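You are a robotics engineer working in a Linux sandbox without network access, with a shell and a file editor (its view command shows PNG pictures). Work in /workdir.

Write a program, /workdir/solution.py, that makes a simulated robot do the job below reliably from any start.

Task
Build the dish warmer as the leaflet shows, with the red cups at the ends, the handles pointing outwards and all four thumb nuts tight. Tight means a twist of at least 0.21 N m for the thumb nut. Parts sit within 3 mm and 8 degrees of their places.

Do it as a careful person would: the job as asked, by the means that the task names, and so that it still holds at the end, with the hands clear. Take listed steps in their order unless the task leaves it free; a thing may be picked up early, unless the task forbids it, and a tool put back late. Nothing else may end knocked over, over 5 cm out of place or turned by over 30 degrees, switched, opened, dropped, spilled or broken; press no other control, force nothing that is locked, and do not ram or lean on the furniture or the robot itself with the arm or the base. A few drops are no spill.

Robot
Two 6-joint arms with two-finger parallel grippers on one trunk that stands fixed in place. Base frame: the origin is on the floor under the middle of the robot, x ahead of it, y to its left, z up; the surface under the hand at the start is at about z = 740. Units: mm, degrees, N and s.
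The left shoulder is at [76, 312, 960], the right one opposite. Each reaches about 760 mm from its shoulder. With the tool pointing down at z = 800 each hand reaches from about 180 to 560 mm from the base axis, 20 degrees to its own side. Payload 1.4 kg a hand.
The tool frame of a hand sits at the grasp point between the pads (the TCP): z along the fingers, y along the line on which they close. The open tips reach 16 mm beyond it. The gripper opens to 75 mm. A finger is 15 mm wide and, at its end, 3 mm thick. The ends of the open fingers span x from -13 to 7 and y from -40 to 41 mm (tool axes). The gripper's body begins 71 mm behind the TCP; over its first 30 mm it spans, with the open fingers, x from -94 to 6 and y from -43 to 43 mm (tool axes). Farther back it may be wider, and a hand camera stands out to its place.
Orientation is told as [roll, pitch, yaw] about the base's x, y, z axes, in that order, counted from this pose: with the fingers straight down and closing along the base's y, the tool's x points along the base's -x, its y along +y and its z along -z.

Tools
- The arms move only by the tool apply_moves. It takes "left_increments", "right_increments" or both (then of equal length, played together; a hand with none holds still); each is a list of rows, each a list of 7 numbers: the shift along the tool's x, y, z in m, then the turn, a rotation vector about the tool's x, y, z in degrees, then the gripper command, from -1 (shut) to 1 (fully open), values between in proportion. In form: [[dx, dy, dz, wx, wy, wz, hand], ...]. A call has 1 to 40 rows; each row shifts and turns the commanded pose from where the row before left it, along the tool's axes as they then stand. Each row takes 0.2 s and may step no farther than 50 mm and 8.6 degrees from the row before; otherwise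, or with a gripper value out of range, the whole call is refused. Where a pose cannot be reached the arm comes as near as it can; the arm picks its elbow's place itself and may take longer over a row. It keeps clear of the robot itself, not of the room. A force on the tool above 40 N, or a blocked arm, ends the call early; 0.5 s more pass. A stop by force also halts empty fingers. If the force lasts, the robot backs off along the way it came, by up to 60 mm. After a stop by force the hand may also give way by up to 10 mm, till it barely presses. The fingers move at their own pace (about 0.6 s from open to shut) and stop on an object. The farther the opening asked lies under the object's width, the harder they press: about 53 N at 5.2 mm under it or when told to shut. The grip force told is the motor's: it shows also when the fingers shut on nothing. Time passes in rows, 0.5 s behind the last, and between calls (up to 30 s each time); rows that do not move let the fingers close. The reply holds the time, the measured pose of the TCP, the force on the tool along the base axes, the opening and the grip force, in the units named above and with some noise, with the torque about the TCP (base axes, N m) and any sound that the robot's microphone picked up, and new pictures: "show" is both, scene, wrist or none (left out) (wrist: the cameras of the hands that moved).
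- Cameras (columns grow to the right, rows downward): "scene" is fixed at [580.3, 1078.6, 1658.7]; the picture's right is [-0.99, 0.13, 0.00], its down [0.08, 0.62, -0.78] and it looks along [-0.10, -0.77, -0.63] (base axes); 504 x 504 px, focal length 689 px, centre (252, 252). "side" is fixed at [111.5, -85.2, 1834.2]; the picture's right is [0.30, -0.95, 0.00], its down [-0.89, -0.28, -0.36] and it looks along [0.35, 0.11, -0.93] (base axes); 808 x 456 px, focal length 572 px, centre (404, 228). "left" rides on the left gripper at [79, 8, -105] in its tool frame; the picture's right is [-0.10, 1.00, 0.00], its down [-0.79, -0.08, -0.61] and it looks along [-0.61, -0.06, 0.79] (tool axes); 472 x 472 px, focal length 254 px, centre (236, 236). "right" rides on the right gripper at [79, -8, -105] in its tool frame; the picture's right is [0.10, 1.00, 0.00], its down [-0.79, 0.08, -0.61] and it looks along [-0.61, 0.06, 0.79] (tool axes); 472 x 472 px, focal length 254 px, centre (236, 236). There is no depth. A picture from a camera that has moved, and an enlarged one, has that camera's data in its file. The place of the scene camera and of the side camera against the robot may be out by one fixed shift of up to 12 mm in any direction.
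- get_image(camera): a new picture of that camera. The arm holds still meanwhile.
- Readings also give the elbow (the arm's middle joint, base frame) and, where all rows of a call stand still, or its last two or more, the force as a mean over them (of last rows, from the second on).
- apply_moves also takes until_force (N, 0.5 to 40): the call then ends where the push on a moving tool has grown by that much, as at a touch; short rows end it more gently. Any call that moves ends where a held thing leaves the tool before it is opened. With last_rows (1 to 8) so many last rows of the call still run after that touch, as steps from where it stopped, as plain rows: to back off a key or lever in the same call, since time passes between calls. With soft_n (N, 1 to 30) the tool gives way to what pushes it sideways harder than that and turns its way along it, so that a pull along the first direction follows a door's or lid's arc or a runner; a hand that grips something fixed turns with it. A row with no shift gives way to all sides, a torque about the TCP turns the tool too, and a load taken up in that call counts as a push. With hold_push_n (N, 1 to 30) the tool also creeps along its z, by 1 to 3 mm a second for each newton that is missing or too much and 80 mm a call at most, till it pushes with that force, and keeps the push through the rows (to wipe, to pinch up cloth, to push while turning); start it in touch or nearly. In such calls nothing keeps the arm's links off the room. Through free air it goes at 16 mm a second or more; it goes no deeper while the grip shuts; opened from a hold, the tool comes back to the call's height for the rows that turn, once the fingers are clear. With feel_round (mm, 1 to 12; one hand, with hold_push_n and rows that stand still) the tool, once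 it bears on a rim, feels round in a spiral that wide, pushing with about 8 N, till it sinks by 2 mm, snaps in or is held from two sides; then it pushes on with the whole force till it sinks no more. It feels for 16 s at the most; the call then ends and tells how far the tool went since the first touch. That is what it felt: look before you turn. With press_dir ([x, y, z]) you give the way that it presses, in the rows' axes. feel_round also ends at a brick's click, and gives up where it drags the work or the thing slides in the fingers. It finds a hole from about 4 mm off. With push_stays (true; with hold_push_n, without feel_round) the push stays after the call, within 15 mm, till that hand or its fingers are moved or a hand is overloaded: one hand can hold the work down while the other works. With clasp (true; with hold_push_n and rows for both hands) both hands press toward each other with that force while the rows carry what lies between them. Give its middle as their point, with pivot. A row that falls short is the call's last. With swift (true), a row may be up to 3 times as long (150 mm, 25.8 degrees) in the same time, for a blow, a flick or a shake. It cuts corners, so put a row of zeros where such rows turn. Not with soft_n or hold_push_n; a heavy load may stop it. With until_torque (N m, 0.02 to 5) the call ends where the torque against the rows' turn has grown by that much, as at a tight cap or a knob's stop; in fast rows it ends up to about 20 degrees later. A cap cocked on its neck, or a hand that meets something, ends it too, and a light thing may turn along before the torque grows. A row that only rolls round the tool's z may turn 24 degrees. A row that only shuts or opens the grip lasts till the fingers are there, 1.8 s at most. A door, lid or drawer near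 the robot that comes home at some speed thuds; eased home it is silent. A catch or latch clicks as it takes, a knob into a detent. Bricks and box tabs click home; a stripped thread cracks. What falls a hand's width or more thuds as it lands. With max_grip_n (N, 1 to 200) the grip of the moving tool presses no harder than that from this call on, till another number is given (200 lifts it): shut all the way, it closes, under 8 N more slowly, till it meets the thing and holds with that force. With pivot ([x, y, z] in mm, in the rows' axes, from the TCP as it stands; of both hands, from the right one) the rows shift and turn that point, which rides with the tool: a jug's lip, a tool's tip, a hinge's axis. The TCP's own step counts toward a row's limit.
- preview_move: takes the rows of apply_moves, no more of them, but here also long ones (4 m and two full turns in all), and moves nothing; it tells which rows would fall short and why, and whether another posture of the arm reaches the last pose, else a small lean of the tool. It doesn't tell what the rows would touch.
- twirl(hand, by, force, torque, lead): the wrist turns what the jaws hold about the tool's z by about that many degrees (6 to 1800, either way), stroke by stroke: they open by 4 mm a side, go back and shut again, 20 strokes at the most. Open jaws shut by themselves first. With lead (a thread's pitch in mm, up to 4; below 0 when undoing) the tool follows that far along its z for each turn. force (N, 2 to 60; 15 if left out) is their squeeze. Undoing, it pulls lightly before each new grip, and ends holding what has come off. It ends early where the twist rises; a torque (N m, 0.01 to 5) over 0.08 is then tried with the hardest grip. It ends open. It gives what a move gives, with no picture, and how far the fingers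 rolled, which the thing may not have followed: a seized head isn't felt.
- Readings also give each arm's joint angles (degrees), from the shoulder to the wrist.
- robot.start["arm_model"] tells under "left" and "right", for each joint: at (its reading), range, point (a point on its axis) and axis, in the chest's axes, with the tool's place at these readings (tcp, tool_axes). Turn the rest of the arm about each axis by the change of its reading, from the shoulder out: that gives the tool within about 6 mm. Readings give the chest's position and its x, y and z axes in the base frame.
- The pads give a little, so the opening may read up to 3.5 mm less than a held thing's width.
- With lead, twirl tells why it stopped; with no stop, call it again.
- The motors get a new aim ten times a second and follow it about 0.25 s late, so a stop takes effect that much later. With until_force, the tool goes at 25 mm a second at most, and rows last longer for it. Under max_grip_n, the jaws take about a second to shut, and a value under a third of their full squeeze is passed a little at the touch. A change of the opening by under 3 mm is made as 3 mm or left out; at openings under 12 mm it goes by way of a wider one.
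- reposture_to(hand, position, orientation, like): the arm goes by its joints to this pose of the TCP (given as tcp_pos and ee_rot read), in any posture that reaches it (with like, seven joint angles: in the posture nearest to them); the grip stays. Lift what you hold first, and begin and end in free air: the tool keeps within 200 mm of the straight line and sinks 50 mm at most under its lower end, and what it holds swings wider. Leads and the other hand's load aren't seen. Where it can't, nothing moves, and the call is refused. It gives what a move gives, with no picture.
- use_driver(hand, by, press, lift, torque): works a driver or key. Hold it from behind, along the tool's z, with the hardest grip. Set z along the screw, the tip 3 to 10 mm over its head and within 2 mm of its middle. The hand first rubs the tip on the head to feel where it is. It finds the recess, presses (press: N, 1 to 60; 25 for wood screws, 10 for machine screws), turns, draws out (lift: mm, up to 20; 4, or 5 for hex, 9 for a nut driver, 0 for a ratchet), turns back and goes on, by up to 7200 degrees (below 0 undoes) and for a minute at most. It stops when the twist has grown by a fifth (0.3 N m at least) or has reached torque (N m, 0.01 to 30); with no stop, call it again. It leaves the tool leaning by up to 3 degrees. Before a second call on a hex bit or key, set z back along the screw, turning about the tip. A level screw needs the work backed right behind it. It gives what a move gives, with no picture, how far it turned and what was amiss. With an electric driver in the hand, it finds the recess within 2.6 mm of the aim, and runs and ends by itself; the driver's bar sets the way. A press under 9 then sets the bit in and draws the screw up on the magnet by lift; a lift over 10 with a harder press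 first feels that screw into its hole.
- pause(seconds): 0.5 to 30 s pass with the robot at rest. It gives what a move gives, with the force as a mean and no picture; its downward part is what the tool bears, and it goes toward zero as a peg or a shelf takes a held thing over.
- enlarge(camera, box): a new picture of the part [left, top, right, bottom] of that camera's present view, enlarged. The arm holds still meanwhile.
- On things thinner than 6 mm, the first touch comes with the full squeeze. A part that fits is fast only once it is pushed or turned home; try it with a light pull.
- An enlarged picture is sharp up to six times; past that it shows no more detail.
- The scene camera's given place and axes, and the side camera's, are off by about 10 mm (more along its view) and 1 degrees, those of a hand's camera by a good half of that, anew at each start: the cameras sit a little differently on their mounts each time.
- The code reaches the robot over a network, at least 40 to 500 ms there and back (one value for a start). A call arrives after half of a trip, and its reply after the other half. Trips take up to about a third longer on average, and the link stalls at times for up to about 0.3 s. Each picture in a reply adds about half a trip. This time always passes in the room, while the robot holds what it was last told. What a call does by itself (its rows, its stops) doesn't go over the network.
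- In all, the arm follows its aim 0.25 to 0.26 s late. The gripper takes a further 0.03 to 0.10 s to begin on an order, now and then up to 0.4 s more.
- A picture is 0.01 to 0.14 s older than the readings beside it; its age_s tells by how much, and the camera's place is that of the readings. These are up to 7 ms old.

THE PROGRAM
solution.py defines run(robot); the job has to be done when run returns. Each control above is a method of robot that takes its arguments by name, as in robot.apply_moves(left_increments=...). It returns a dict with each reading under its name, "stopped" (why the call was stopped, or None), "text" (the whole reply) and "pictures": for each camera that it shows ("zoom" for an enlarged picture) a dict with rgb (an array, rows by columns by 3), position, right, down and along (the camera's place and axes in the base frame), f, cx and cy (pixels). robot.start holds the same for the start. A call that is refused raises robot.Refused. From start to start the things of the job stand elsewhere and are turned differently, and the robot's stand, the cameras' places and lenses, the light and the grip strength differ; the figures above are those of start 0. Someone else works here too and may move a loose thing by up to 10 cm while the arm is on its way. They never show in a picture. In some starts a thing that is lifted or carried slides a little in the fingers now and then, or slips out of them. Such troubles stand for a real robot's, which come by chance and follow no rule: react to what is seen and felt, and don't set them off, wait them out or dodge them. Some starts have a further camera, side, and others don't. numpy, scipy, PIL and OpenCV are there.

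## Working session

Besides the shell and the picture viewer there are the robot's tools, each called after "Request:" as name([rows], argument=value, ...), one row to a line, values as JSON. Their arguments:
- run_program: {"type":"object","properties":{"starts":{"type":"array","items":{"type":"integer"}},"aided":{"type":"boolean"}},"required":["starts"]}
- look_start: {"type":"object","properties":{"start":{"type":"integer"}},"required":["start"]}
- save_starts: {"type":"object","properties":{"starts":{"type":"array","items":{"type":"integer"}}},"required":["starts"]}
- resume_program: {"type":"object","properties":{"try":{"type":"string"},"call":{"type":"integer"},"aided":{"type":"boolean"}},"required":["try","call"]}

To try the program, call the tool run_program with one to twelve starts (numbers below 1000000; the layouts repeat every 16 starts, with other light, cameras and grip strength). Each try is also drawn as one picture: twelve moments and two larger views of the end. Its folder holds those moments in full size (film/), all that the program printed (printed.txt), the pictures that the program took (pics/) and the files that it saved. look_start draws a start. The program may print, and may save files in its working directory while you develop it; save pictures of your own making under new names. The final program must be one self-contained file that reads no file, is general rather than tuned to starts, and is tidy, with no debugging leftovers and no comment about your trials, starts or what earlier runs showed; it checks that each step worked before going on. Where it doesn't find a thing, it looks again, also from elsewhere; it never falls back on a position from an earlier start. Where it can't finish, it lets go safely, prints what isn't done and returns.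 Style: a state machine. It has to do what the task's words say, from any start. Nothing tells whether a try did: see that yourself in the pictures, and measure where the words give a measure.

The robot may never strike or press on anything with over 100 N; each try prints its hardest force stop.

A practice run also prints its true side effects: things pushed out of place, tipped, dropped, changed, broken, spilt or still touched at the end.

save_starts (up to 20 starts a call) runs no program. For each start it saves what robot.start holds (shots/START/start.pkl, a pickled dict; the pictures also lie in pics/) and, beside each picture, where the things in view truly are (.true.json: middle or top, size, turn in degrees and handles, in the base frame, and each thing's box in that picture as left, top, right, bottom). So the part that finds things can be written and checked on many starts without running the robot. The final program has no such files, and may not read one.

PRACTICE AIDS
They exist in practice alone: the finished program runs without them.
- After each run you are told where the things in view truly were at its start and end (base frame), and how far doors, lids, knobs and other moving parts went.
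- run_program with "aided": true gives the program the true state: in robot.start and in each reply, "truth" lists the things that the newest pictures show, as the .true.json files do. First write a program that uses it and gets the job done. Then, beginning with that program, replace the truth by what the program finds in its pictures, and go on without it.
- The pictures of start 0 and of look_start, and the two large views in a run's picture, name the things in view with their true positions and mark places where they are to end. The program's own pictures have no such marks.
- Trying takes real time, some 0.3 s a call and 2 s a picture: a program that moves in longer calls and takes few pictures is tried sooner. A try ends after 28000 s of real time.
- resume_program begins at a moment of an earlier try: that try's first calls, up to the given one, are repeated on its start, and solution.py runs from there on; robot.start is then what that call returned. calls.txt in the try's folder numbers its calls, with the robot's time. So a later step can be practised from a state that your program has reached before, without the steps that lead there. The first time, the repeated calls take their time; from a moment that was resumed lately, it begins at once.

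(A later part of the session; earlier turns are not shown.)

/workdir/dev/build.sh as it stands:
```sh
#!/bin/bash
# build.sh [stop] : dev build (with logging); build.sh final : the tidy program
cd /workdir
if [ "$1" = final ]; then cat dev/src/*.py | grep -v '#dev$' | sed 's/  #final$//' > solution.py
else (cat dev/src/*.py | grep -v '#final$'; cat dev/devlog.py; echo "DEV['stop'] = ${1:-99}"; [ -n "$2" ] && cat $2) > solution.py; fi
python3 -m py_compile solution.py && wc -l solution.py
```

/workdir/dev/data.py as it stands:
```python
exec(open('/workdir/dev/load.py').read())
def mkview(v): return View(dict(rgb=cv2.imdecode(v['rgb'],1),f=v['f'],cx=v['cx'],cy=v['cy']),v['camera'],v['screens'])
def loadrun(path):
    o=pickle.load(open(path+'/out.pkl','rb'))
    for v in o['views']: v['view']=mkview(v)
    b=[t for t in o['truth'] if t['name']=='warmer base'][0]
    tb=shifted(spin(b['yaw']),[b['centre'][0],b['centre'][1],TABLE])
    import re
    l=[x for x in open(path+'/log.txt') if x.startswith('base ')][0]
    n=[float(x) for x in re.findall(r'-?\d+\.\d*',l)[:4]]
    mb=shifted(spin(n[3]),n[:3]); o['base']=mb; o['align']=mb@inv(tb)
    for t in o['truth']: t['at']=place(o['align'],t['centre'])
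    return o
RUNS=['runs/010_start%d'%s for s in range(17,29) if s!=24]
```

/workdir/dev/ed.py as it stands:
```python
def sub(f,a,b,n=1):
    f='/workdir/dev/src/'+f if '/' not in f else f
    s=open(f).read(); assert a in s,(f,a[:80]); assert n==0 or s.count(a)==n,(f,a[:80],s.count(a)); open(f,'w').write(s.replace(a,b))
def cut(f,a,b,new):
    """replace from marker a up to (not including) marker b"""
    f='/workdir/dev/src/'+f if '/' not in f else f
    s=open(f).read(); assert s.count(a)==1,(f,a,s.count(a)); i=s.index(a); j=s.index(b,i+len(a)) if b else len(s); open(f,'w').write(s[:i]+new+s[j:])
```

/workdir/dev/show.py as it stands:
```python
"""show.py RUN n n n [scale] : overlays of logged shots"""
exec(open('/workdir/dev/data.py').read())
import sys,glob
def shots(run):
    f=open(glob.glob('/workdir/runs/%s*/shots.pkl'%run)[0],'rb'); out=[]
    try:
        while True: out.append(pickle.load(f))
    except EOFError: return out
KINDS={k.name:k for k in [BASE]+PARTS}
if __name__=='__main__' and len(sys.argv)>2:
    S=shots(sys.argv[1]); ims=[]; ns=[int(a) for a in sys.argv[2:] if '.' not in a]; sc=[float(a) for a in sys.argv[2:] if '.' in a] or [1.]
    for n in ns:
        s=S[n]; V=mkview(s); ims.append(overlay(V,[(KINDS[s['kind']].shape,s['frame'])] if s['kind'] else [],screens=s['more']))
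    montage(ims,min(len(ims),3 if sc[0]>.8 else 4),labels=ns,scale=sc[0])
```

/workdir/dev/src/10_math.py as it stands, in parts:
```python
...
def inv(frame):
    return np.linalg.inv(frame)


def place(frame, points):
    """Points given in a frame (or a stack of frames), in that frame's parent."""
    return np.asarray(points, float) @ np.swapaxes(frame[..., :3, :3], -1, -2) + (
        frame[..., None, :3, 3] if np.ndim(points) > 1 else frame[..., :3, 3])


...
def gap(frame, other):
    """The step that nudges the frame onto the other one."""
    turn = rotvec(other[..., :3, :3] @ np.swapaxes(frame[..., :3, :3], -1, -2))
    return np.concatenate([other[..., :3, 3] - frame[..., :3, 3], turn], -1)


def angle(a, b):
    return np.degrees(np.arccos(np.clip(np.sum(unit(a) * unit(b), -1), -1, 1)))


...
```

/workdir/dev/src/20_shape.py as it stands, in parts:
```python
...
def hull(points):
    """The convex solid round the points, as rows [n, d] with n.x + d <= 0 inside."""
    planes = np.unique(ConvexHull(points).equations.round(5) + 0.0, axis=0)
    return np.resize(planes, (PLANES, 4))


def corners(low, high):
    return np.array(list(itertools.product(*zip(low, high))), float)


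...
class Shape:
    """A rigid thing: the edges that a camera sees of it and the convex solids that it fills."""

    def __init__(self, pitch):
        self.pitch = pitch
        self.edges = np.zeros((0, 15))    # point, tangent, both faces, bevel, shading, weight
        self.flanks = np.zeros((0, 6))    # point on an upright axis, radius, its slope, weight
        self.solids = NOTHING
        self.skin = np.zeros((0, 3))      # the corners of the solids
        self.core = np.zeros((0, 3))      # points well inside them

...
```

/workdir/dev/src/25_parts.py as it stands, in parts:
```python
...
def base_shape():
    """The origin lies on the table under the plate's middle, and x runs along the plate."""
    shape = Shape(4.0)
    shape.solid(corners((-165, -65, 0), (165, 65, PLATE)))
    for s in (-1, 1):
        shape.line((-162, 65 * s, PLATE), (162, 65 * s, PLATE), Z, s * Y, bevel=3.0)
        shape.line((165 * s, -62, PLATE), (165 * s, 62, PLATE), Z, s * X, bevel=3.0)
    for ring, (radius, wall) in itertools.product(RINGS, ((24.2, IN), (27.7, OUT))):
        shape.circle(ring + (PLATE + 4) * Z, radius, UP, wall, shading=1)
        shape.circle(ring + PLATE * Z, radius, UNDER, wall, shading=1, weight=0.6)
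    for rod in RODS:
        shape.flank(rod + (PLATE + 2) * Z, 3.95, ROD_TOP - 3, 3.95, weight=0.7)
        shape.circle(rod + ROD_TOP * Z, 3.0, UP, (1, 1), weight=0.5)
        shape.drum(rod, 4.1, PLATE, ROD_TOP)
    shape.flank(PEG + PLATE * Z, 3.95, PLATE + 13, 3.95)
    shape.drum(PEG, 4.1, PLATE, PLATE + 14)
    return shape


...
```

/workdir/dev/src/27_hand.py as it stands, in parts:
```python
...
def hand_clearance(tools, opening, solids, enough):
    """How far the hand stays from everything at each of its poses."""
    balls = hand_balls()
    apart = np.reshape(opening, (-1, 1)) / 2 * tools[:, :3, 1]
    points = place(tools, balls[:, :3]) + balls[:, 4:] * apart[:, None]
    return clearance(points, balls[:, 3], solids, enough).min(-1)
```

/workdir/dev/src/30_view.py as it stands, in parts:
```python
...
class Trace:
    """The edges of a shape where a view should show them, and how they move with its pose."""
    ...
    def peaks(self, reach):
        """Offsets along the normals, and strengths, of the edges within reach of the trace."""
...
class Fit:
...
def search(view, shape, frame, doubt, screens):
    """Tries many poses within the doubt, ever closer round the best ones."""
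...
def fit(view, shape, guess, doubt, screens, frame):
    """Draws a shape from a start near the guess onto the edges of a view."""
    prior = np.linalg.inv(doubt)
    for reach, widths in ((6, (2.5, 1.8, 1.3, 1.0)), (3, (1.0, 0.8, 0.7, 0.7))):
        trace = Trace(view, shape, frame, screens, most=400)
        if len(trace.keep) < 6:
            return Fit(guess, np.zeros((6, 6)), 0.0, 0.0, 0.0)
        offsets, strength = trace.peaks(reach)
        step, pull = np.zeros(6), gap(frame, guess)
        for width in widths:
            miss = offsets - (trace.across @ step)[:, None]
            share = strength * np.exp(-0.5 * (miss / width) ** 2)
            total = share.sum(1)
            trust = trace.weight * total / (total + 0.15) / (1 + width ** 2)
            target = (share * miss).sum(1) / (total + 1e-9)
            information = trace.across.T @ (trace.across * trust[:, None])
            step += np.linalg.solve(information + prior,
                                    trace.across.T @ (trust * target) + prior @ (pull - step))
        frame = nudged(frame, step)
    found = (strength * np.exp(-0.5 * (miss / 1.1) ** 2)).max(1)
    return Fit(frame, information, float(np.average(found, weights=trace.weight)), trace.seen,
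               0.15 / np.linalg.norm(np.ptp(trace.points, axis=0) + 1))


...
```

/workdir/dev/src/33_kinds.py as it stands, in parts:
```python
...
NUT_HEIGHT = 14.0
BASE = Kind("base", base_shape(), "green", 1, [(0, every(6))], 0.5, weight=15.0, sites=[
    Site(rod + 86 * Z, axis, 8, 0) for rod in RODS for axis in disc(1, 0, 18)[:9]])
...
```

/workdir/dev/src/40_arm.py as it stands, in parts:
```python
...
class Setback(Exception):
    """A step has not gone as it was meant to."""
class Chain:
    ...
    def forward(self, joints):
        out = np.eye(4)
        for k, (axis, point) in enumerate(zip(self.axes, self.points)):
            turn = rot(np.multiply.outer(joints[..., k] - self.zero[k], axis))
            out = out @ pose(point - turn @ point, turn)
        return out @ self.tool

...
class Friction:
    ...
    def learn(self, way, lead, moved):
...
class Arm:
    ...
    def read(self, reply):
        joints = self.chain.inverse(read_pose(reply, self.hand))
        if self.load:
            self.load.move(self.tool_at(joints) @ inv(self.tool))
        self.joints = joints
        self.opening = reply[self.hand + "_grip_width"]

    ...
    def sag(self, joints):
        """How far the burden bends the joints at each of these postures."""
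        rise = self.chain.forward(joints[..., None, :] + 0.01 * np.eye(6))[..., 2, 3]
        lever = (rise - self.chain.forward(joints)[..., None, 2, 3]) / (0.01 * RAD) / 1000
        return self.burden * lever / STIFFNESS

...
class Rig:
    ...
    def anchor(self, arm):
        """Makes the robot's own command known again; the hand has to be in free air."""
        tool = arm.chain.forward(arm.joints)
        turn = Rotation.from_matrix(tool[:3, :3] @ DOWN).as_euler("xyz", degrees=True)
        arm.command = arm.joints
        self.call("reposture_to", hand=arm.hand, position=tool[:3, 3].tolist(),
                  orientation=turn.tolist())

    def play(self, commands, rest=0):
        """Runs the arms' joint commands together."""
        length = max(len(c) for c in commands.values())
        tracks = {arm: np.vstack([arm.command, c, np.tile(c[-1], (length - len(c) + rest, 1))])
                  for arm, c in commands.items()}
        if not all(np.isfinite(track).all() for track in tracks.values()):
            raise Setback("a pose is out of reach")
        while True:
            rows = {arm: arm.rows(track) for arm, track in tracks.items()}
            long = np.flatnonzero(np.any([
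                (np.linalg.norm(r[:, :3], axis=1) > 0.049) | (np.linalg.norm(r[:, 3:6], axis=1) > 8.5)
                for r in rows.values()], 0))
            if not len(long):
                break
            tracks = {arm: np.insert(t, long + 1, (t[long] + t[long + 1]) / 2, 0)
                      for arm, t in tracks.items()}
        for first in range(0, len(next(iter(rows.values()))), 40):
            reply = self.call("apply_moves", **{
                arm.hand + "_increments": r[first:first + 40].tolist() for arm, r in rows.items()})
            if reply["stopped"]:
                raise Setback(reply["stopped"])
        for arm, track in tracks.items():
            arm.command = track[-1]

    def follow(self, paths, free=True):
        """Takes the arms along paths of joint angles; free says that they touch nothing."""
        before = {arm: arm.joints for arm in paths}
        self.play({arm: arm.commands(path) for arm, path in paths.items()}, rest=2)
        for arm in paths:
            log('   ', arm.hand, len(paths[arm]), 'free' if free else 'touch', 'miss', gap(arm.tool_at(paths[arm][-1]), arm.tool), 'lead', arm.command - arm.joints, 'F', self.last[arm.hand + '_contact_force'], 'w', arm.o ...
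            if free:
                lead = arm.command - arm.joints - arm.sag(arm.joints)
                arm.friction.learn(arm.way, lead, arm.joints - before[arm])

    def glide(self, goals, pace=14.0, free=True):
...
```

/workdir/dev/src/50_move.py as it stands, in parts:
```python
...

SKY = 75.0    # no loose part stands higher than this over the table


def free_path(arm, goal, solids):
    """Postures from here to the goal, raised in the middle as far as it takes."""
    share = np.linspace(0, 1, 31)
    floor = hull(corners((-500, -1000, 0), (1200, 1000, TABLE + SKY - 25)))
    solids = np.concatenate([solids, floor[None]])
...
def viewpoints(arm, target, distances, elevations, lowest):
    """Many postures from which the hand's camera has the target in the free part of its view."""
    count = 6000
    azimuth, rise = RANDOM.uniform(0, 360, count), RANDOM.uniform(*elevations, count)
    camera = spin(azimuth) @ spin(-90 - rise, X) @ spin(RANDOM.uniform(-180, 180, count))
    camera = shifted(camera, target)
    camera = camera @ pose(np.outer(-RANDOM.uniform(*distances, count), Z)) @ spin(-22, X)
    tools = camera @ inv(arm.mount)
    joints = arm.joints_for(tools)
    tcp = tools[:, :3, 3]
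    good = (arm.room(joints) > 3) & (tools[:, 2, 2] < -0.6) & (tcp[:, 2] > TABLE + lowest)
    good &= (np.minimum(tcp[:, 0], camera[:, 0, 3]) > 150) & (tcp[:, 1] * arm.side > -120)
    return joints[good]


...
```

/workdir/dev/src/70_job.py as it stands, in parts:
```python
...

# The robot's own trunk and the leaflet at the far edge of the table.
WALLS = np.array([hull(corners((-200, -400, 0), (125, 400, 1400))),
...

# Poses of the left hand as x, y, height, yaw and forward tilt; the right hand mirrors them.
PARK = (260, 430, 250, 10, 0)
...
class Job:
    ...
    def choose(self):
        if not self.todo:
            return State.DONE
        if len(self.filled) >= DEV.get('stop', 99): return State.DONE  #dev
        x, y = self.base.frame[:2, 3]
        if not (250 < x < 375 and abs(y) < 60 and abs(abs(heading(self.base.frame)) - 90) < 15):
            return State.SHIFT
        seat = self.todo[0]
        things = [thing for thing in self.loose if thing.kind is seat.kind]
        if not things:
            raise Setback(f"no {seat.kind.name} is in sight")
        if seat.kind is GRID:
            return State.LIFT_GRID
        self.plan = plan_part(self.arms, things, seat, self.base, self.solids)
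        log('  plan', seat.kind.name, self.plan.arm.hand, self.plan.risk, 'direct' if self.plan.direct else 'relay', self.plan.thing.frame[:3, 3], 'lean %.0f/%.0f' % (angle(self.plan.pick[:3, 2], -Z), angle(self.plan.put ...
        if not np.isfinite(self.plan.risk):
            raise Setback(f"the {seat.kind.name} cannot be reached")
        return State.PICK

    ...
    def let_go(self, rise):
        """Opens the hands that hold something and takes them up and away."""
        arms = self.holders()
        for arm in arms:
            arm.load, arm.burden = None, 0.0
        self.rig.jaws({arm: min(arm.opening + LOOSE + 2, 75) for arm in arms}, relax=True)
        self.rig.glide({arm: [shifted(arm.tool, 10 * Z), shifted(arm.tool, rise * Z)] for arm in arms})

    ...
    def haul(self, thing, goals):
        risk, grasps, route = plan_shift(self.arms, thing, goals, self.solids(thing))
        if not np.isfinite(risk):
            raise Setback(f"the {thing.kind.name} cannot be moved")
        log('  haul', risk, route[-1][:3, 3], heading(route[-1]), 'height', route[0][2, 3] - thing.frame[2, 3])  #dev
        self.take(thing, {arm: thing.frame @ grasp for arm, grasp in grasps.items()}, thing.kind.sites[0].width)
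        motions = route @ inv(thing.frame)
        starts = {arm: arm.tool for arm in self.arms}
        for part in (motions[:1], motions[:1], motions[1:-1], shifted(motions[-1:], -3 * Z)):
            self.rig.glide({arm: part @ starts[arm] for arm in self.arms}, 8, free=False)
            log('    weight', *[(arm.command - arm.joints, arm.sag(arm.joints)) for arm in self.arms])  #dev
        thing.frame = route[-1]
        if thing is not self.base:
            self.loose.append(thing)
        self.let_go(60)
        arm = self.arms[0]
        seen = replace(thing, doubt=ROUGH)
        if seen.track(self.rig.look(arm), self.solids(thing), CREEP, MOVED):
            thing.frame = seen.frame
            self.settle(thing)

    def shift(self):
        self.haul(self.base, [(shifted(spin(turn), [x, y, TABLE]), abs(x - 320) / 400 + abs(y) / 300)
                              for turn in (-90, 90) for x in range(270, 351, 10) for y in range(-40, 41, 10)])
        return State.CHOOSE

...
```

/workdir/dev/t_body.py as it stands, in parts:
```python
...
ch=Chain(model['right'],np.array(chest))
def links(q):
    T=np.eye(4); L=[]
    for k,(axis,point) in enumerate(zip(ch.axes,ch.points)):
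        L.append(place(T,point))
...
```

```bash
cd /workdir && cat > dev/t_body3.py <<'EOF'
exec(open('/workdir/dev/t_body.py').read().split('bad=[]')[0])
from scipy.spatial import cKDTree
bad=[];good=[]
for tr,t in out:
    m=re.search(r'short: row ([\d, ]+) \(row (\d+): the arm would meet.*?short by ([\d.]+) mm and ([\d.]+)',t)
    if m: k=int(m.group(2)); bad.append((tr[k],float(m.group(3)),tr[k-1],m.group(1))); good+=list(tr[max(k-8,0):k])
    elif 'every row' in t: good+=list(tr[-10:])
np.set_printoptions(precision=0)
G=np.array(good)
sc=np.array([0.3,1,1,1,1,.5])
for q,s,p,rows in sorted(bad,key=lambda b:b[0][3]): 
    L,T=links(q); print(q,'step',np.round(q-p,1).tolist(),s,rows,'lean %.0f'%angle(T[:3,2],-Z),T[:3,3])
EOF
python3 dev/t_body3.py | tail -45 | cut -c1-170
```

```text
[-34.   4. 150.  22.  91.  95.] step [-0.2, -0.1, 2.4, -2.5, -0.0, 5.3] 6.0 23, 24 lean 4 [ 267. -387.  790.]
[  2.  24. 149.  27.  37. -80.] step [1.3, 0.8, 2.3, -2.3, -2.3, -2.3] 15.0 23, 24 lean 55 [ 196. -190.  771.]
[ 44.  12. 144.  27.  92. -52.] step [3.5, 0.3, 2.3, -2.5, 0.1, -1.2] 6.0 21, 22, 23, 24 lean 3 [ 229. -194.  783.]
[ 24. -12. 156.  30. 101. -50.] step [2.4, -0.8, 2.8, -2.3, 0.4, -1.0] 5.0 22, 23, 24 lean 12 [ 225. -297.  822.]
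[  37.   16.  141.   32.   85. -110.] step [2.7, 0.4, 1.9, -2.0, -0.2, -3.4] 14.0 24 lean 10 [ 255. -186.  769.]
[ 26. -28. 147.  34. 108.  16.] step [3.2, -2.0, 3.1, -2.7, 1.0, 2.6] 8.0 17, 18, 19, 20, 21, 22, 23, 24 lean 32 [ 266. -244.  897.]
[ -8.   5. 146.  35. 119.   8.] step [0.9, -0.0, 2.3, -2.0, 1.3, 1.6] 9.0 22, 23, 24 lean 30 [ 192. -396.  820.]
[-41.  16. 142.  37.  71.  59.] step [-0.9, 0.7, 3.1, -2.8, -1.3, 5.8] 6.0 15, 16, 17, 18, 19, 20, 21, 22, 23, 24 lean 25 [ 239. -337.  804.]
[ 45.  17. 138.  41. 115.   8.] step [3.5, 0.5, 2.0, -1.8, 1.2, 1.7] 4.0 21, 22, 23, 24 lean 29 [ 212. -238.  811.]
[-42.   4. 143.  43.  71. -88.] step [-0.7, -0.1, 2.5, -1.9, -1.1, -3.2] 10.0 19, 20, 21, 22, 23, 24 lean 22 [ 202. -410.  809.]
[70. 28. 95. 44. 90. 39.] step [4.1, 0.9, 0.0, -1.5, -0.0, 2.8] 19.0 24 lean 13 [171.  88. 867.]
[ 12. -32. 143.  44. 115.  14.] step [2.4, -2.2, 2.8, -2.1, 1.4, 2.4] 7.0 17, 18, 19, 20, 21, 22, 23, 24 lean 35 [ 257. -321.  927.]
[  61.    6.  129.   47.   77. -102.] step [3.9, -0.0, 1.5, -1.4, -0.6, -3.2] 8.0 23, 24 lean 13 [191. -69. 849.]
[ 72.  59.  66.  49. 107.  13.] step [4.2, 2.2, -1.2, -1.3, 0.7, 1.7] 12.0 24 lean 18 [237. 129. 764.]
[ 26.   1. 142.  49.  94.  97.] step [2.3, -0.2, 1.9, -1.3, 0.1, 5.2] 5.0 24 lean 12 [ 204. -193.  826.]
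[ 69.  52.  71.  49. 135.  77.] step [4.4, 2.1, -1.1, -1.4, 2.0, 4.8] 8.0 22, 23, 24 lean 46 [318. 117. 813.]
[ 54.  38. 105.  50.  78.  75.] step [3.4, 1.3, 0.4, -1.2, -0.5, 4.3] 4.0 24 lean 18 [182.  -0. 789.]
[ 52.   5. 125.  51.  89.  -3.] step [3.4, -0.0, 1.2, -1.2, -0.1, 1.0] 4.0 24 lean 1 [ 197. -124.  873.]
[ 81.  51.  81.  53. 141.  11.] step [4.6, 1.9, -0.6, -1.1, 2.1, 1.6] 8.0 24 lean 51 [244.  61. 821.]
[ 77.  39.  99.  53. 137.  38.] step [4.6, 1.4, 0.2, -1.2, 2.0, 2.8] 4.0 23, 24 lean 48 [233.  -8. 826.]
[ 58.  32. 117.  53. 108.  78.] step [3.8, 1.1, 0.9, -1.2, 0.8, 4.6] 5.0 23, 24 lean 28 [ 197. -104.  781.]
[ 66.  29. 118.  53. 114. -95.] step [4.7, 1.2, 1.2, -1.3, 1.2, -3.3] 21.0 20, 21, 22, 23, 24 lean 31 [ 266. -106.  819.]
[-51.  32. 120.  53.  83.  15.] step [-1.0, 1.2, 1.2, -1.2, -0.4, 1.9] 6.0 22, 23, 24 lean 26 [ 202. -424.  798.]
[-20.   9. 134.  53. 115.  23.] step [0.4, 0.1, 1.8, -1.2, 1.1, 2.3] 6.0 22, 23, 24 lean 29 [ 186. -404.  851.]
[ 54.  23. 127.  54. 118.  90.] step [3.6, 0.7, 1.4, -1.1, 1.2, 5.1] 12.0 23, 24 lean 36 [ 211. -162.  801.]
[ 56.   7. 123.  54.  96.  16.] step [3.7, 0.0, 1.2, -1.1, 0.2, 1.9] 7.0 23, 24 lean 8 [ 189. -123.  873.]
[ 78.  32.  99.  54.  99. -74.] step [4.6, 1.1, 0.1, -1.1, 0.4, -2.0] 20.0 23, 24 lean 10 [203.  31. 843.]
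[ 73.  30. 108.  55. 100. -78.] step [4.4, 1.1, 0.6, -1.1, 0.4, -2.2] 24.0 23, 24 lean 16 [217. -33. 823.]
[ -3. -14. 140.  55. 101.  18.] step [1.1, -0.9, 1.9, -1.1, 0.5, 2.0] 8.0 23, 24 lean 11 [ 207. -328.  884.]
[ 20.  28. 131.  55.  80. -75.] step [2.1, 0.9, 1.5, -1.1, -0.5, -2.0] 9.0 23, 24 lean 34 [ 200. -263.  790.]
[ 64.  12. 136.  57. 123. -43.] step [4.9, 0.3, 2.2, -1.2, 1.7, -0.8] 9.0 19, 20, 21, 22, 23, 24 lean 40 [ 226. -222.  876.]
[ 73.  65.  57.  57. 100. -69.] step [4.3, 2.5, -1.6, -0.9, 0.4, -1.7] 26.0 24 lean 10 [264. 147. 761.]
[ 79.  41.  79.  59. 106. -38.] step [4.7, 1.5, -0.7, -0.9, 0.7, -0.4] 9.0 23, 24 lean 16 [209.  83. 862.]
[ 75.  59.  57.  62. 113.   5.] step [4.5, 2.3, -1.6, -0.8, 1.0, 1.5] 10.0 23, 24 lean 23 [237. 127. 813.]
[-81. -64. 152.  62.  60.  55.] step [-2.6, -3.5, 2.8, -0.9, -1.5, 4.2] 5.0 20, 21, 22, 23, 24 lean 42 [ 189. -386.  961.]
[-69. -35. 151.  63.  68.  68.] step [-1.7, -1.8, 2.4, -0.7, -1.0, 4.2] 5.0 23, 24 lean 22 [ 192. -361.  911.]
[-41.  20. 132.  64.  39. -89.] step [-0.5, 0.6, 1.5, -0.6, -2.2, -2.5] 6.0 24 lean 60 [ 244. -323.  849.]
[ 19.  34. 124.  64. 102.  -6.] step [2.1, 1.2, 1.2, -0.7, 0.5, 0.9] 7.0 23, 24 lean 43 [ 192. -296.  830.]
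[ 75.  29. 111.  64. 121. -53.] step [4.9, 1.1, 0.8, -0.7, 1.4, -1.2] 8.0 21, 22, 23, 24 lean 38 [235. -96. 871.]
[ 36.  47. 105.  68.  72. -19.] step [2.7, 1.7, 0.4, -0.5, -0.8, 0.4] 7.0 24 lean 43 [ 196. -153.  797.]
[  67.  -16.  143.   68.  110. -102.] step [4.2, -1.0, 2.1, -0.5, 0.8, -3.2] 9.0 23, 24 lean 25 [ 200. -218.  904.]
[ 41.  38. 106.  69.  43. -84.] step [3.0, 1.4, 0.5, -0.4, -2.1, -2.4] 19.0 23, 24 lean 55 [189. -69. 826.]
[  28.  -47.  141.   70.  100. -106.] step [2.4, -2.2, 1.9, -0.4, 0.4, -3.3] 3.0 24 lean 19 [ 227. -291.  966.]
[  65.   55.   76.   74.   81. -109.] step [3.9, 2.1, -0.8, -0.2, -0.4, -3.4] 10.0 24 lean 27 [232.  28. 767.]
[ 39.  40. 115.  76. 107.  17.] step [2.8, 1.4, 0.8, -0.2, 0.7, 1.9] 7.0 24 lean 52 [ 192. -242.  848.]
```

```bash
cd /workdir && cat > dev/t_body2.py <<'EOF'
exec(open('/workdir/dev/t_body.py').read().split('B=hand_balls')[0])
from scipy.optimize import differential_evolution
Q=np.array(good+[b[0] for b in bad]); y=np.r_[np.zeros(len(good)),np.ones(len(bad))]
F=[links(q) for q in Q]; L=np.array([f[0] for f in F]); T=np.array([f[1] for f in F])
P=np.concatenate([place(T,np.array([[79,0,-105.],[0,0,0],[-44,0,-85],[-44,0,-170]])),L[:,4:5],L[:,3:4]],1)
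def dbox(P,x0,y0,z0):
    d=np.stack([P[...,0]-x0,abs(P[...,1])-y0,P[...,2]-z0],-1); return np.linalg.norm(np.maximum(d,0),axis=-1)+np.minimum(d.max(-1),0)
def dseg(P,a,b):
    a,b=a[:,None],b[:,None]; t=np.clip(np.sum((P-a)*(b-a),-1)/np.sum((b-a)**2,-1),0,1); return np.linalg.norm(P-a-t[...,None]*(b-a),axis=-1)
U=dseg(P[:,:4],L[:,1],L[:,2]); one=np.ones((len(Q),1)); Pa=P.copy(); Pa[...,1]=abs(P[...,1])
def model(v):
    r=v[:6]
    d=np.minimum(dbox(P,*v[6:9]),dseg(Pa,one*[60,300,700],one*[60,300,v[9]])-v[10])
    d=np.minimum(d,dbox(P,*v[12:15]))
    return np.minimum((d-r).min(1),(U-r[:4]-v[11]).min(1))
def loss(v):
    d=model(v); return np.minimum(np.maximum(2-d[y==0],0),25).sum()+2*np.minimum(np.maximum(d[y==1]+2,0),25).sum()
r=differential_evolution(loss,[(10,60),(0,70),(30,100),(30,100),(20,90),(20,90),(60,220),(300,600),(700,1000),(880,1000),(30,140),(20,90),(0,220),(30,250),(600,1400)],maxiter=400,popsize=12,seed=0,tol=0)
d=model(r.x); print(r.x.round(),r.fun,(d[y==0]<0).sum(),(d[y==1]>0).sum(),np.sort(d[y==1])[-12:],np.sort(d[y==0])[:12])
EOF
time python3 dev/t_body2.py
```

```text
[ 10.  16.  58.  42.  20.  32. 182. 419. 856. 998.  62.  56. 114. 189. 919.] 448.330204040023 26 12 [ 0.42  1.98  2.67  3.95  4.03  4.25  4.54  5.99  6.6   9.98 15.57 15.74] [-21.65 -18.22  -9.45  -9.29  -9.25  -9.23  -8.86  -8.57  -8.34  -7.57  -7.34  -7.1 ]
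real	1m16.203s
user	1m16.112s
sys	0m0.052s
```

```bash
cd /workdir && cat > dev/t_body4.py <<'EOF'
exec(open('/workdir/dev/t_body.py').read().split('B=hand_balls')[0])
Q=np.array(good+[b[0] for b in bad]); y=np.r_[np.zeros(len(good)),np.ones(len(bad))]
T=ch.forward(Q)
for x0,z0,x1 in ((180,860,125),(190,870,135),(200,875,140)):
    W=np.array([hull(corners((-200,-440,0),(x0,440,z0))),hull(corners((-200,-400,0),(x1,400,1400)))])
    c=hand_clearance(T,40,W,50)
    print(x0,'good excluded',(c[y==0]<0).mean(),'bad left',np.sort(c[y==1])[-10:])
EOF
python3 dev/t_body4.py; python3 - <<'EOF'
import json,glob
for s in range(16):
    t=json.load(open(sorted(glob.glob('/workdir/shots/%d/pics/*scene*.true.json'%s))[0]))
    t=t if isinstance(t,list) else t.get('things',t)
    print(s,[(x['name'][:8],[round(v) for v in x['centre'][:2]],round(x['yaw'])) for x in t if x['name'] in('warmer base','top grid')])
EOF
```

```text
180 good excluded 0.2801664355062413 bad left [-6.46 -5.52 -4.79 -4.33 -4.3  -3.75 -2.83 -2.32 -2.05 -1.75]
190 good excluded 0.39805825242718446 bad left [-15.52 -14.89 -14.79 -14.33 -13.85 -13.75 -12.83 -12.32 -12.05 -11.75]
200 good excluded 0.478502080443828 bad left [-22.56 -22.05 -21.82 -21.57 -20.52 -19.52 -19.35 -17.97 -17.32 -16.82]
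0 [('warmer b', [407, 44], -9), ('top grid', [653, 0], -90)]
1 [('warmer b', [498, -50], -90), ('top grid', [637, -71], -91)]
2 [('warmer b', [498, -50], -90), ('top grid', [660, -39], -90)]
3 [('warmer b', [462, 48], -106), ('top grid', [656, 68], -88)]
4 [('warmer b', [460, -144], -96), ('top grid', [647, -166], -89)]
5 [('warmer b', [452, 79], -3), ('top grid', [703, 0], -90)]
6 [('warmer b', [478, -53], -91), ('top grid', [643, -57], -93)]
7 [('warmer b', [497, -152], -89), ('top grid', [653, -150], -90)]
8 [('warmer b', [477, -139], -90), ('top grid', [643, -166], -85)]
9 [('warmer b', [494, -43], -93), ('top grid', [659, -46], -89)]
10 [('warmer b', [497, -1], -91), ('top grid', [651, -14], -94)]
11 [('warmer b', [504, -53], -90), ('top grid', [654, -60], -92)]
12 [('warmer b', [404, 38], -17), ('top grid', [653, 50], -90)]
13 [('warmer b', [474, -11], -90), ('top grid', [651, -10], -92)]
14 [('warmer b', [469, -46], -86), ('top grid', [640, -56], -85)]
15 [('warmer b', [491, -52], -88), ('top grid', [647, -48], -92)]
```

```bash
cd /workdir && python3 - <<'EOF'
exec(open('dev/ed.py').read())
cut('70_job.py',"# The robot's own trunk","# Poses of the left hand","")
sub('50_move.py',"""SKY = 75.0    # no loose part stands higher than this over the table
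""","""SKY = 75.0    # no loose part stands higher than this over the table

# What the arms keep clear of: the robot's own stand and shoulders, and the leaflet.
WALLS = np.array([hull(corners((-200, -440, 0), (180, 440, 860))),
                  hull(corners((-200, -400, 0), (125, 400, 1400))),
                  hull(corners((750, -330, 0), (900, 330, 1000)))])
""")
sub('50_move.py',"""    good &= (np.minimum(tcp[:, 0], camera[:, 0, 3]) > 150) & (tcp[:, 1] * arm.side > -120)
    return joints[good]""","""    good &= tcp[:, 1] * arm.side > -120
    return joints[good][hand_clearance(tools[good], 0, WALLS, 20) > 15]""")
sub('40_arm.py',"""            if reply["stopped"]:
                raise Setback(reply["stopped"])
""","""            if reply["stopped"] or "out of reach" in reply["text"]:
                for arm in tracks:
                    arm.command = arm.joints + arm.sag(arm.joints)
                raise Setback(reply["stopped"] or "an arm has fallen short of its way")
""")
sub('40_arm.py',"""                arm.friction.learn(arm.way, lead, arm.joints - before[arm])
""","""                if abs(lead).max() > 3.5:
                    raise Setback("an arm has not got where it was sent")
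                arm.friction.learn(arm.way, lead, arm.joints - before[arm])
""")
sub('70_job.py',"250 < x < 375","310 < x < 390")
sub('70_job.py',"abs(x - 320) / 400 + abs(y) / 300)\n                              for turn in (-90, 90) for x in range(270, 351, 10)","abs(x - 350) / 400 + abs(y) / 300)\n                              for turn in (-90, 90) for x in range(330, 371, 10)")
sub('70_job.py',"""        self.let_go(60)
        arm = self.arms[0]
""","""        self.let_go(60)
        for arm in self.arms:
            self.rig.anchor(arm)
        arm = self.arms[0]
""")
EOF
dev/build.sh 2
```

```text
1978 solution.py
```

Request:
resume_program(try="012_start21", call=64)

```text
start 21: the program ran to its end; ended at 232 s after 61 calls; force stops 0; side effects: none; picture: runs/015_start21/film.png
truly, at the start (base frame, mm): warmer base middle [452.0, 79.0, 792.0], turned -3.0 degrees; top grid middle [703.0, 0.0, 746.0], turned -90.0 degrees; candle cup middle [514.0, 370.0, 758.0], turned -90.0 degrees; tea light middle [586.0, 440.0, 756.0], turned -90.0 degrees; candle cup middle [514.0, 440.0, 758.0], turned -90.0 degrees; tea light middle [586.0, 370.0, 756.0], turned -90.0 degrees; candle cup middle [514.0, 230.0, 758.0], turned -90.0 degrees; tea light middle [586.0, 300.0, 756.0], turned -90.0 degrees; candle cup middle [514.0, 300.0, 758.0], turned -90.0 degrees; tea light middle [586.0, 230.0, 756.0], turned -90.0 degrees; china pillar middle [668.0, 519.0, 749.0], turned -6.0 degrees; china pillar middle [636.0, 382.0, 775.0], turned -51.0 degrees; china pillar middle [661.0, 322.0, 775.0], turned 100.0 degrees; china pillar middle [636.0, 183.0, 767.0], turned 160.0 degrees; wooden handle middle [594.0, -235.0, 756.0], turned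 -86.0 degrees; wooden handle middle [679.0, -368.0, 755.0], turned -28.0 degrees
truly, at the end (base frame, mm): warmer base middle [342.0, 3.0, 792.0], turned 92.0 degrees; top grid middle [703.0, 0.0, 746.0], turned -90.0 degrees; candle cup middle [514.0, 370.0, 758.0], turned -90.0 degrees; tea light middle [586.0, 440.0, 756.0], turned -90.0 degrees; candle cup middle [514.0, 440.0, 758.0], turned -90.0 degrees; tea light middle [586.0, 370.0, 756.0], turned -90.0 degrees; candle cup middle [330.0, -28.0, 764.0], turned -139.0 degrees; tea light middle [586.0, 300.0, 756.0], turned -90.0 degrees; candle cup middle [332.0, -87.0, 764.0], turned -149.0 degrees; tea light middle [586.0, 230.0, 756.0], turned -90.0 degrees; china pillar middle [668.0, 519.0, 749.0], turned -6.0 degrees; china pillar middle [636.0, 382.0, 775.0], turned -51.0 degrees; china pillar middle [661.0, 322.0, 775.0], turned 100.0 degrees; china pillar middle [636.0, 183.0, 767.0], turned 160.0 degrees; wooden handle middle [594.0, -235.0, 756.0], turned -86.0 degrees; wooden handle middle [679.0, -368.0, 755.0], turned -28.0 degrees
```

```bash
cd /workdir && cut -c1-200 runs/015*/log.txt | sed -n '17,200p'; grep -v "joints allow a turn about the tool's z of: \[[-0-9., ]*\]\"\]$" runs/015*/text.txt | cut -c1-200
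```

```text
    left 6 touch miss [ -7.39   8.25 -17.41   1.53   2.83   0.55] lead [ 0.38 -3.2  -3.3  -1.13 -1.24 -0.03] F [-8.1, 2.5, -13.2] w 7.80
    right 6 touch miss [ -6.07  -2.68 -21.16  -1.61   1.76   0.32] lead [-0.38 -5.06 -3.94  2.31 -1.13  0.12] F [-3.0, -3.0, -16.6] w 7.80
    weight (array([ 0.38, -3.2 , -3.3 , -1.13, -1.24, -0.03]), array([ 0.  , -2.89, -1.66, -0.63, -0.45,  0.04])) (array([-0.38, -5.06, -3.94,  2.31, -1.13,  0.12]), array([ 0.  , -2.1 , -1.14,  0.34,
    left 3 touch miss [ -7.53   5.84 -16.4    0.92   2.89   0.45] lead [ 0.6  -4.99 -3.1  -3.51 -1.36  0.38] F [-5.6, 3.1, -13.1] w 7.80
    right 3 touch miss [ -6.39  -4.25 -18.77  -2.07   1.98   0.32] lead [-0.59 -5.09 -3.38  1.28 -0.38  0.18] F [-5.2, -5.4, -16.8] w 7.80
    weight (array([ 0.6 , -4.99, -3.1 , -3.51, -1.36,  0.38]), array([ 0.  , -2.89, -1.67, -0.63, -0.51,  0.05])) (array([-0.59, -5.09, -3.38,  1.28, -0.38,  0.18]), array([ 0.  , -2.09, -1.14,  0.36,
    left 44 touch miss [ -5.05   0.06 -12.28  -0.26   2.3   -0.31] lead [ 0.58 -1.84 -0.78  2.63  2.44  1.31] F [1.6, 0.2, -10.7] w 7.80
    right 44 touch miss [ -0.92  -1.56 -13.03  -0.17   0.96  -0.51] lead [-0.04 -1.98 -3.28  2.58  0.78 -0.83] F [-8.4, -5.3, -14.4] w 7.80
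    weight (array([ 0.58, -1.84, -0.78,  2.63,  2.44,  1.31]), array([ 0.  , -1.36, -1.04,  0.35,  1.42, -0.14])) (array([-0.04, -1.98, -3.28,  2.58,  0.78, -0.83]), array([ 0.  , -1.84, -1.09,  0.38,
    left 4 touch miss [-5.24 -0.53  1.29 -0.59  1.34  0.07] lead [ 0.28  0.04  0.39 -2.13  3.5   0.48] F [-1.5, 1.2, 0.2] w 7.80
    right 4 touch miss [ 1.03  0.96  3.47 -0.29  0.37  0.09] lead [ 0.11 -0.88  1.   -1.89  2.17 -0.6 ] F [4.6, 2.9, 1.5] w 7.80
    weight (array([ 0.28,  0.04,  0.39, -2.13,  3.5 ,  0.48]), array([ 0.  , -1.36, -0.98,  0.32,  1.46, -0.11])) (array([ 0.11, -0.88,  1.  , -1.89,  2.17, -0.6 ]), array([ 0.  , -1.85, -1.06,  0.36,
    left 5 free miss [-1.89  1.87 -1.89  0.53  0.59  0.04] lead [ 0.04 -1.11 -1.06  0.6  -0.12 -0.2 ] F [-0.7, 0.1, -3.6] w 17.70
    right 5 free miss [-0.57 -0.83 -3.72 -0.3   0.57 -0.11] lead [ 0.   -1.35 -1.28  0.79  0.12  0.06] F [-1.8, -0.2, -2.3] w 17.70
    track base sup 0.80 seen 0.29 [-4.01  3.03 -1.65  0.16  0.54  1.08] #2
== CHOOSE call 84 t 162.60 cpu 1.06
  plan red cup left 0.01 direct [529.3  297.16 758.  ] lean 0/0 put [335.67 -87.21 778.4 ]
== PICK call 84 t 162.60 cpu 1.34
    right 13 free miss [ 0.44 -0.11  2.3  -0.39 -0.11 -0.42] lead [-0.47 -1.    1.08  0.53  0.71  0.26] F [4.7, -2.4, 2.1] w 17.70
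    left 8 free miss [-0.29  2.52  3.31  0.13 -0.43  0.18] lead [ 0.02  1.71 -1.57 -0.09 -0.89 -0.75] F [-11.0, -0.6, -0.8] w 60.50
    track red cup sup 0.84 seen 1.00 [-5.84 -0.35 -1.25  0.65 -0.13  0.01] #3
    left 5 free miss [ 0.46  0.71 -0.35 -0.07 -0.63 -0.03] lead [ 0.41  1.46  0.46 -0.31 -0.7  -0.02] F [0.5, 0.2, 2.7] w 60.50
    left 2 touch miss [ 2.8   1.07  2.12  0.13 -0.83 -0.02] lead [ 0.42  1.58 -1.21 -0.33  0.51  0.57] F [-8.2, 0.5, 0.8] w 60.50
    left 1 touch miss [ 1.49  0.99  3.02  0.03 -0.33  0.07] lead [ 0.18  1.49 -0.84  0.57 -0.09  0.5 ] F [-8.3, -0.8, 2.1] w 60.50
    left 1 touch miss [ 1.59  0.57  2.13  0.04 -0.43 -0.13] lead [ 0.39  1.45  1.05 -0.85 -0.08  0.  ] F [-0.1, 0.2, 3.2] w 60.50
    gripped [45.9] 47
    left 6 free miss [-2.76  0.16 -8.83 -0.09  1.    0.08] lead [ 0.13 -1.92 -1.47  1.06 -0.08 -0.21] F [0.2, 0.3, -4.1] w 45.90
== FIT call 93 t 183.20 cpu 1.46
    left 11 free miss [-1.66 -5.39  0.36 -0.73 -0.2  -0.33] lead [-0.12  1.11 -1.04 -0.42 -0.41 -0.96] F [-7.2, 6.7, -0.2] w 45.90
    track base sup 0.78 seen 0.72 [ 2.33 -2.88 -0.04 -0.35  0.3  -0.09] #4
    track red cup sup 0.78 seen 0.90 [-0.27 -2.15  0.04  0.12 -0.64 -0.02] #5
    in hand [ 1.61 -0.06 15.93] [ 0.01 -0.   -1.  ]
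    track base sup 0.59 seen 0.15 [-0.26  0.08 -0.05  0.02  0.15  0.18] #6
    offset [-3.92  5.53 27.01] tilt 0.94
    left 3 free miss [ 0.81 -2.44  0.77 -0.24 -0.59 -0.41] lead [-0.41  1.2  -0.99 -0.6  -0.97 -0.68] F [-7.1, 8.1, 0.3] w 45.90
    track red cup sup 0.79 seen 0.90 [-0.06 -0.04  0.08 -0.02 -0.01 -0.  ] #7
    in hand [ 1.65 -0.07 15.89] [ 0.01 -0.   -1.  ]
    track base sup 0.50 seen 0.12 [ 1.1  -0.   -0.42 -0.06 -0.11 -0.07] #8
    offset [-2.65 -0.09  8.88] tilt 0.62
    left 1 free miss [-1.4  -0.26  1.94  0.35  0.    0.08] lead [-0.6   1.29 -0.77  0.22 -1.1  -1.01] F [-8.4, 7.5, 0.3] w 45.90
    track red cup sup 0.79 seen 0.90 [ 0.08 -0.01 -0.1  -0.08 -0.16  0.  ] #9
    in hand [ 1.63 -0.1  15.92] [ 0.01 -0.   -1.  ]
    track base sup 0.62 seen 0.13 [-0.47  0.57  0.23 -0.04 -0.01  0.02] #10
    offset [-0.68  1.1   9.72] tilt 0.35
    left 5 touch miss [ 0.43  0.33  2.57 -0.07  0.01 -0.  ] lead [-0.42  1.5   1.06 -1.04 -0.93 -0.86] F [0.4, -1.1, 3.6] w 45.90
    pressed [ 0.23 -0.32 -0.43]
    track red cup sup 0.80 seen 0.90 [-0.24 -0.11  0.33 -0.12  0.31  0.01] #11
    in hand [ 1.73 -0.08 15.83] [ 0.01 -0.   -1.  ]
    track base sup 0.59 seen 0.11 [ 0.2   0.07 -0.1   0.05 -0.11 -0.09] #12
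    offset [ 0.13 -0.21 -0.31] tilt 0.31
    left 4 free miss [ 0.02  0.71 -3.68  0.21  0.24  0.09] lead [-0.03 -1.95 -1.    0.63 -0.16 -0.25] F [-0.4, -1.1, -3.5] w 55.80
== CHECK call 105 t 200.80 cpu 2.39
    track base sup 0.63 seen 0.22 [ 0.46 -0.52  0.63 -0.   -0.01 -0.12] #13
    track red cup sup 0.74 seen 1.00 [-0.12 -0.19  0.21 -0.01 -0.27 -0.  ] #14
  checked red cup True [-0.11 -0.18  0.19 -0.   -0.27  0.  ]
== CHOOSE call 106 t 200.80 cpu 2.58
  plan blue cup left 0.01 direct [528.01 226.1  758.  ] lean 0/0 put [337.59 -29.93 778.4 ]
== PICK call 106 t 200.80 cpu 2.79
    left 10 free miss [-3.31  5.78 -2.29  0.18  0.5   0.29] lead [ 0.13  1.59 -2.13  0.79  0.41  0.8 ] F [-10.4, 0.5, 0.0] w 60.80
    track blue cup sup 0.83 seen 1.00 [-5.08  0.79 -0.88  0.55 -0.08  0.01] #15
    left 5 free miss [-0.17  0.79 -0.15 -0.15  0.13 -0.02] lead [ 0.44  1.17  1.08 -0.87 -0.82  0.71] F [0.0, 0.9, 2.4] w 60.80
    left 2 touch miss [-1.12  0.58 -1.32  0.03  0.11  0.29] lead [ 0.41  1.33  0.54 -0.48  0.51  0.39] F [1.7, 1.3, 2.4] w 60.80
    gripped [45.9] 47
    left 6 free miss [-1.83  0.11 -2.99 -0.08  0.21 -0.01] lead [-0.02 -1.67 -1.87  1.09 -0.11 -0.12] F [1.1, 0.1, -3.9] w 45.90
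== FIT call 112 t 214.50 cpu 2.89
    left 9 free miss [-2.37 -2.78 -1.91 -0.06  0.29 -0.55] lead [-0.04  0.76 -0.84 -0.8  -0.69 -0.78] F [-5.4, 5.6, -0.4] w 45.90
    track base sup 0.77 seen 0.57 [-1.49 -0.83 -0.55 -0.28  0.15 -0.19] #16
    track blue cup sup 0.81 seen 0.90 [-1.51 -0.23 -0.14  0.32 -0.63  0.01] #17
    in hand [ 1.54 -0.11 12.66] [ 0.01  0.   -1.  ]
    track base sup 0.60 seen 0.18 [ 0.09  0.21 -0.2   0.09  0.14 -0.  ] #18
    offset [-3.35  2.29 28.89] tilt 0.76
    left 3 free miss [-2.21  1.38 -1.54  0.45 -0.14 -0.12] lead [-0.69  1.41  0.35 -0.5  -1.33 -1.04] F [0.3, -0.5, 2.1] w 45.90
    track blue cup sup 0.81 seen 0.90 [-0.06 -0.03  0.08 -0.02  0.07 -0.  ] #19
    in hand [ 1.58 -0.11 12.62] [ 0.01  0.   -1.  ]
    track base sup 0.49 seen 0.16 [ 0.73  1.31  0.37 -0.15 -0.04  0.26] #20
    offset [0.41 2.97 5.98] tilt 0.58
    left 1 free miss [-1.24  0.71 -0.04  0.15  0.3  -0.23] lead [-0.57 -0.26 -1.13  0.32 -0.98 -0.76] F [-3.9, 1.8, -1.8] w 45.90
    track blue cup sup 0.82 seen 0.90 [-0.03 -0.01  0.04 -0.02  0.    0.  ] #21
    in hand [ 1.59 -0.1  12.6 ] [ 0.01  0.   -1.  ]
    track base sup 0.60 seen 0.17 [ 0.42 -0.05  0.01 -0.06 -0.12  0.13] #22
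    offset [0.82 1.83 7.9 ] tilt 0.38
    left 5 touch miss [-0.04 -0.28  1.91  0.08 -0.21 -0.07] lead [-0.24  1.56  0.7  -0.86  0.33 -0.17] F [-0.6, -1.1, 4.5] w 45.90
    pressed [-0.31  0.05 -1.1 ]
    track blue cup sup 0.80 seen 0.90 [-0.41 -0.22  0.53 -0.32  0.48 -0.02] #23
    in hand [ 1.76 -0.07 12.45] [ 0.  0. -1.]
    track base sup 0.60 seen 0.15 [-0.17  0.02 -0.54  0.03 -0.11 -0.08] #24
    offset [-0.43 -0.02 -0.54] tilt 0.21
    left 4 free miss [ 1.2   0.   -0.48 -0.24 -0.18  0.11] lead [ 0.   -1.66 -1.38  0.95 -0.2  -0.11] F [-0.2, -0.1, -3.8] w 55.80
== CHECK call 124 t 231.30 cpu 3.74
    track base sup 0.59 seen 0.26 [ 0.29 -0.33  0.81  0.14  0.1  -0.09] #25
    track blue cup sup 0.84 seen 1.00 [-0.09 -0.45 -0.16  0.22 -0.59 -0.  ] #26
  checked blue cup True [-0.09 -0.45 -0.15  0.22 -0.57  0.  ]
== CHOOSE call 125 t 231.30 cpu 3.94
82 reposture_to []
83 reposture_to []
```

```bash
cd /workdir && head -3 runs/015*/log.txt | tail -1; python3 dev/show.py 015 8 20 19 24 25 26
```

```text
  haul 0.22 [350.   0. 740.] 90.00 height 40.00
```

View /tmp/v.png

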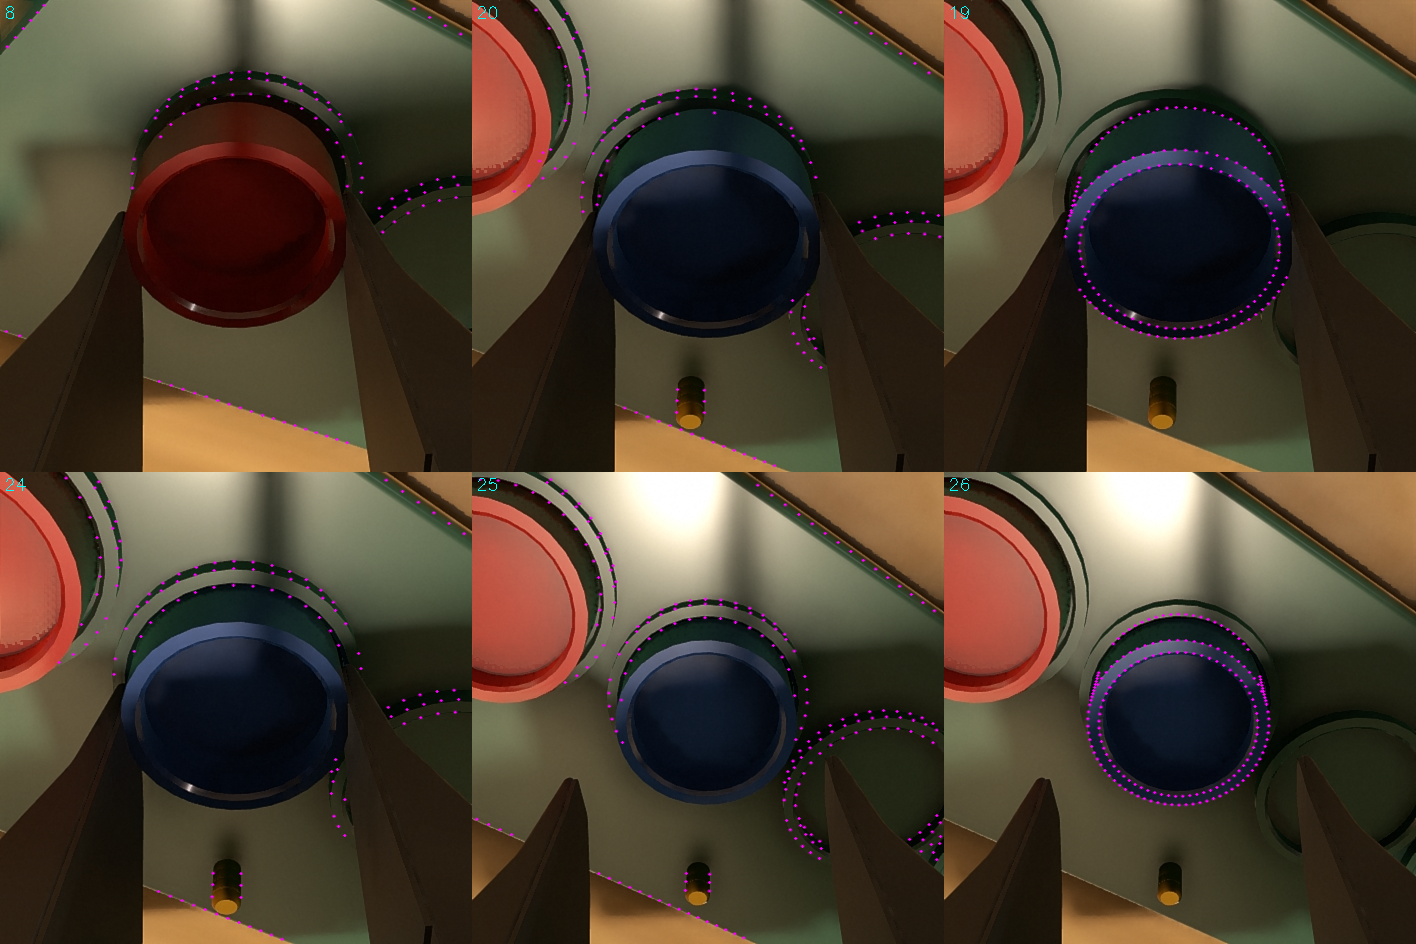

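```bash
cd /workdir && tail -2 runs/015*/calls.txt; python3 - <<'EOF'
exec(open('dev/ed.py').read())
sub('30_view.py',"""    prior = np.linalg.inv(doubt)
    for reach, widths in ((6, (2.5, 1.8, 1.3, 1.0)), (3, (1.0, 0.8, 0.7, 0.7))):
        trace = Trace(view, shape, frame, screens, most=400)
        if len(trace.keep) < 6:
            return Fit(guess, np.zeros((6, 6)), 0.0, 0.0, 0.0)
        offsets, strength = trace.peaks(reach)
        step, pull = np.zeros(6), gap(frame, guess)
        for width in widths:
""","""    prior = np.linalg.inv(doubt)
    for reach, widths in ((6, (2.5, 1.8, 1.3, 1.0)), (3, (1.0, 0.8, 0.7, 0.7))):
        trace = Trace(view, shape, frame, screens, most=400)
        if len(trace.keep) < 6:
            return Fit(guess, np.zeros((6, 6)), 0.0, 0.0, 0.0)
        play = shape.tolerance * view.f / np.median(np.linalg.norm(trace.points - view.eye, axis=1))
        offsets, strength = trace.peaks(reach + round(2 * play))
        step, pull = np.zeros(6), gap(frame, guess)
        for width in np.hypot(widths, play):
""")
sub('30_view.py',"(miss / 1.1) ** 2","miss ** 2 / (1.1 ** 2 + play ** 2)")
sub('20_shape.py',"""    def __init__(self, pitch):
        self.pitch = pitch
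""","""    def __init__(self, pitch, tolerance=0.1):
        self.pitch, self.tolerance = pitch, tolerance
""")
sub('25_parts.py','''and x runs along the plate."""
    shape = Shape(4.0)''','''and x runs along the plate."""
    shape = Shape(3.0, 0.25)''')
sub('33_kinds.py',"weight=15.0","weight=22.0")
EOF
dev/build.sh 13; echo /workdir/runs/015_start21/state0125.pkl > dev/resume.txt
```

```text
124 231.3 s apply_moves
125 231.7 s enlarge
1979 solution.py
```

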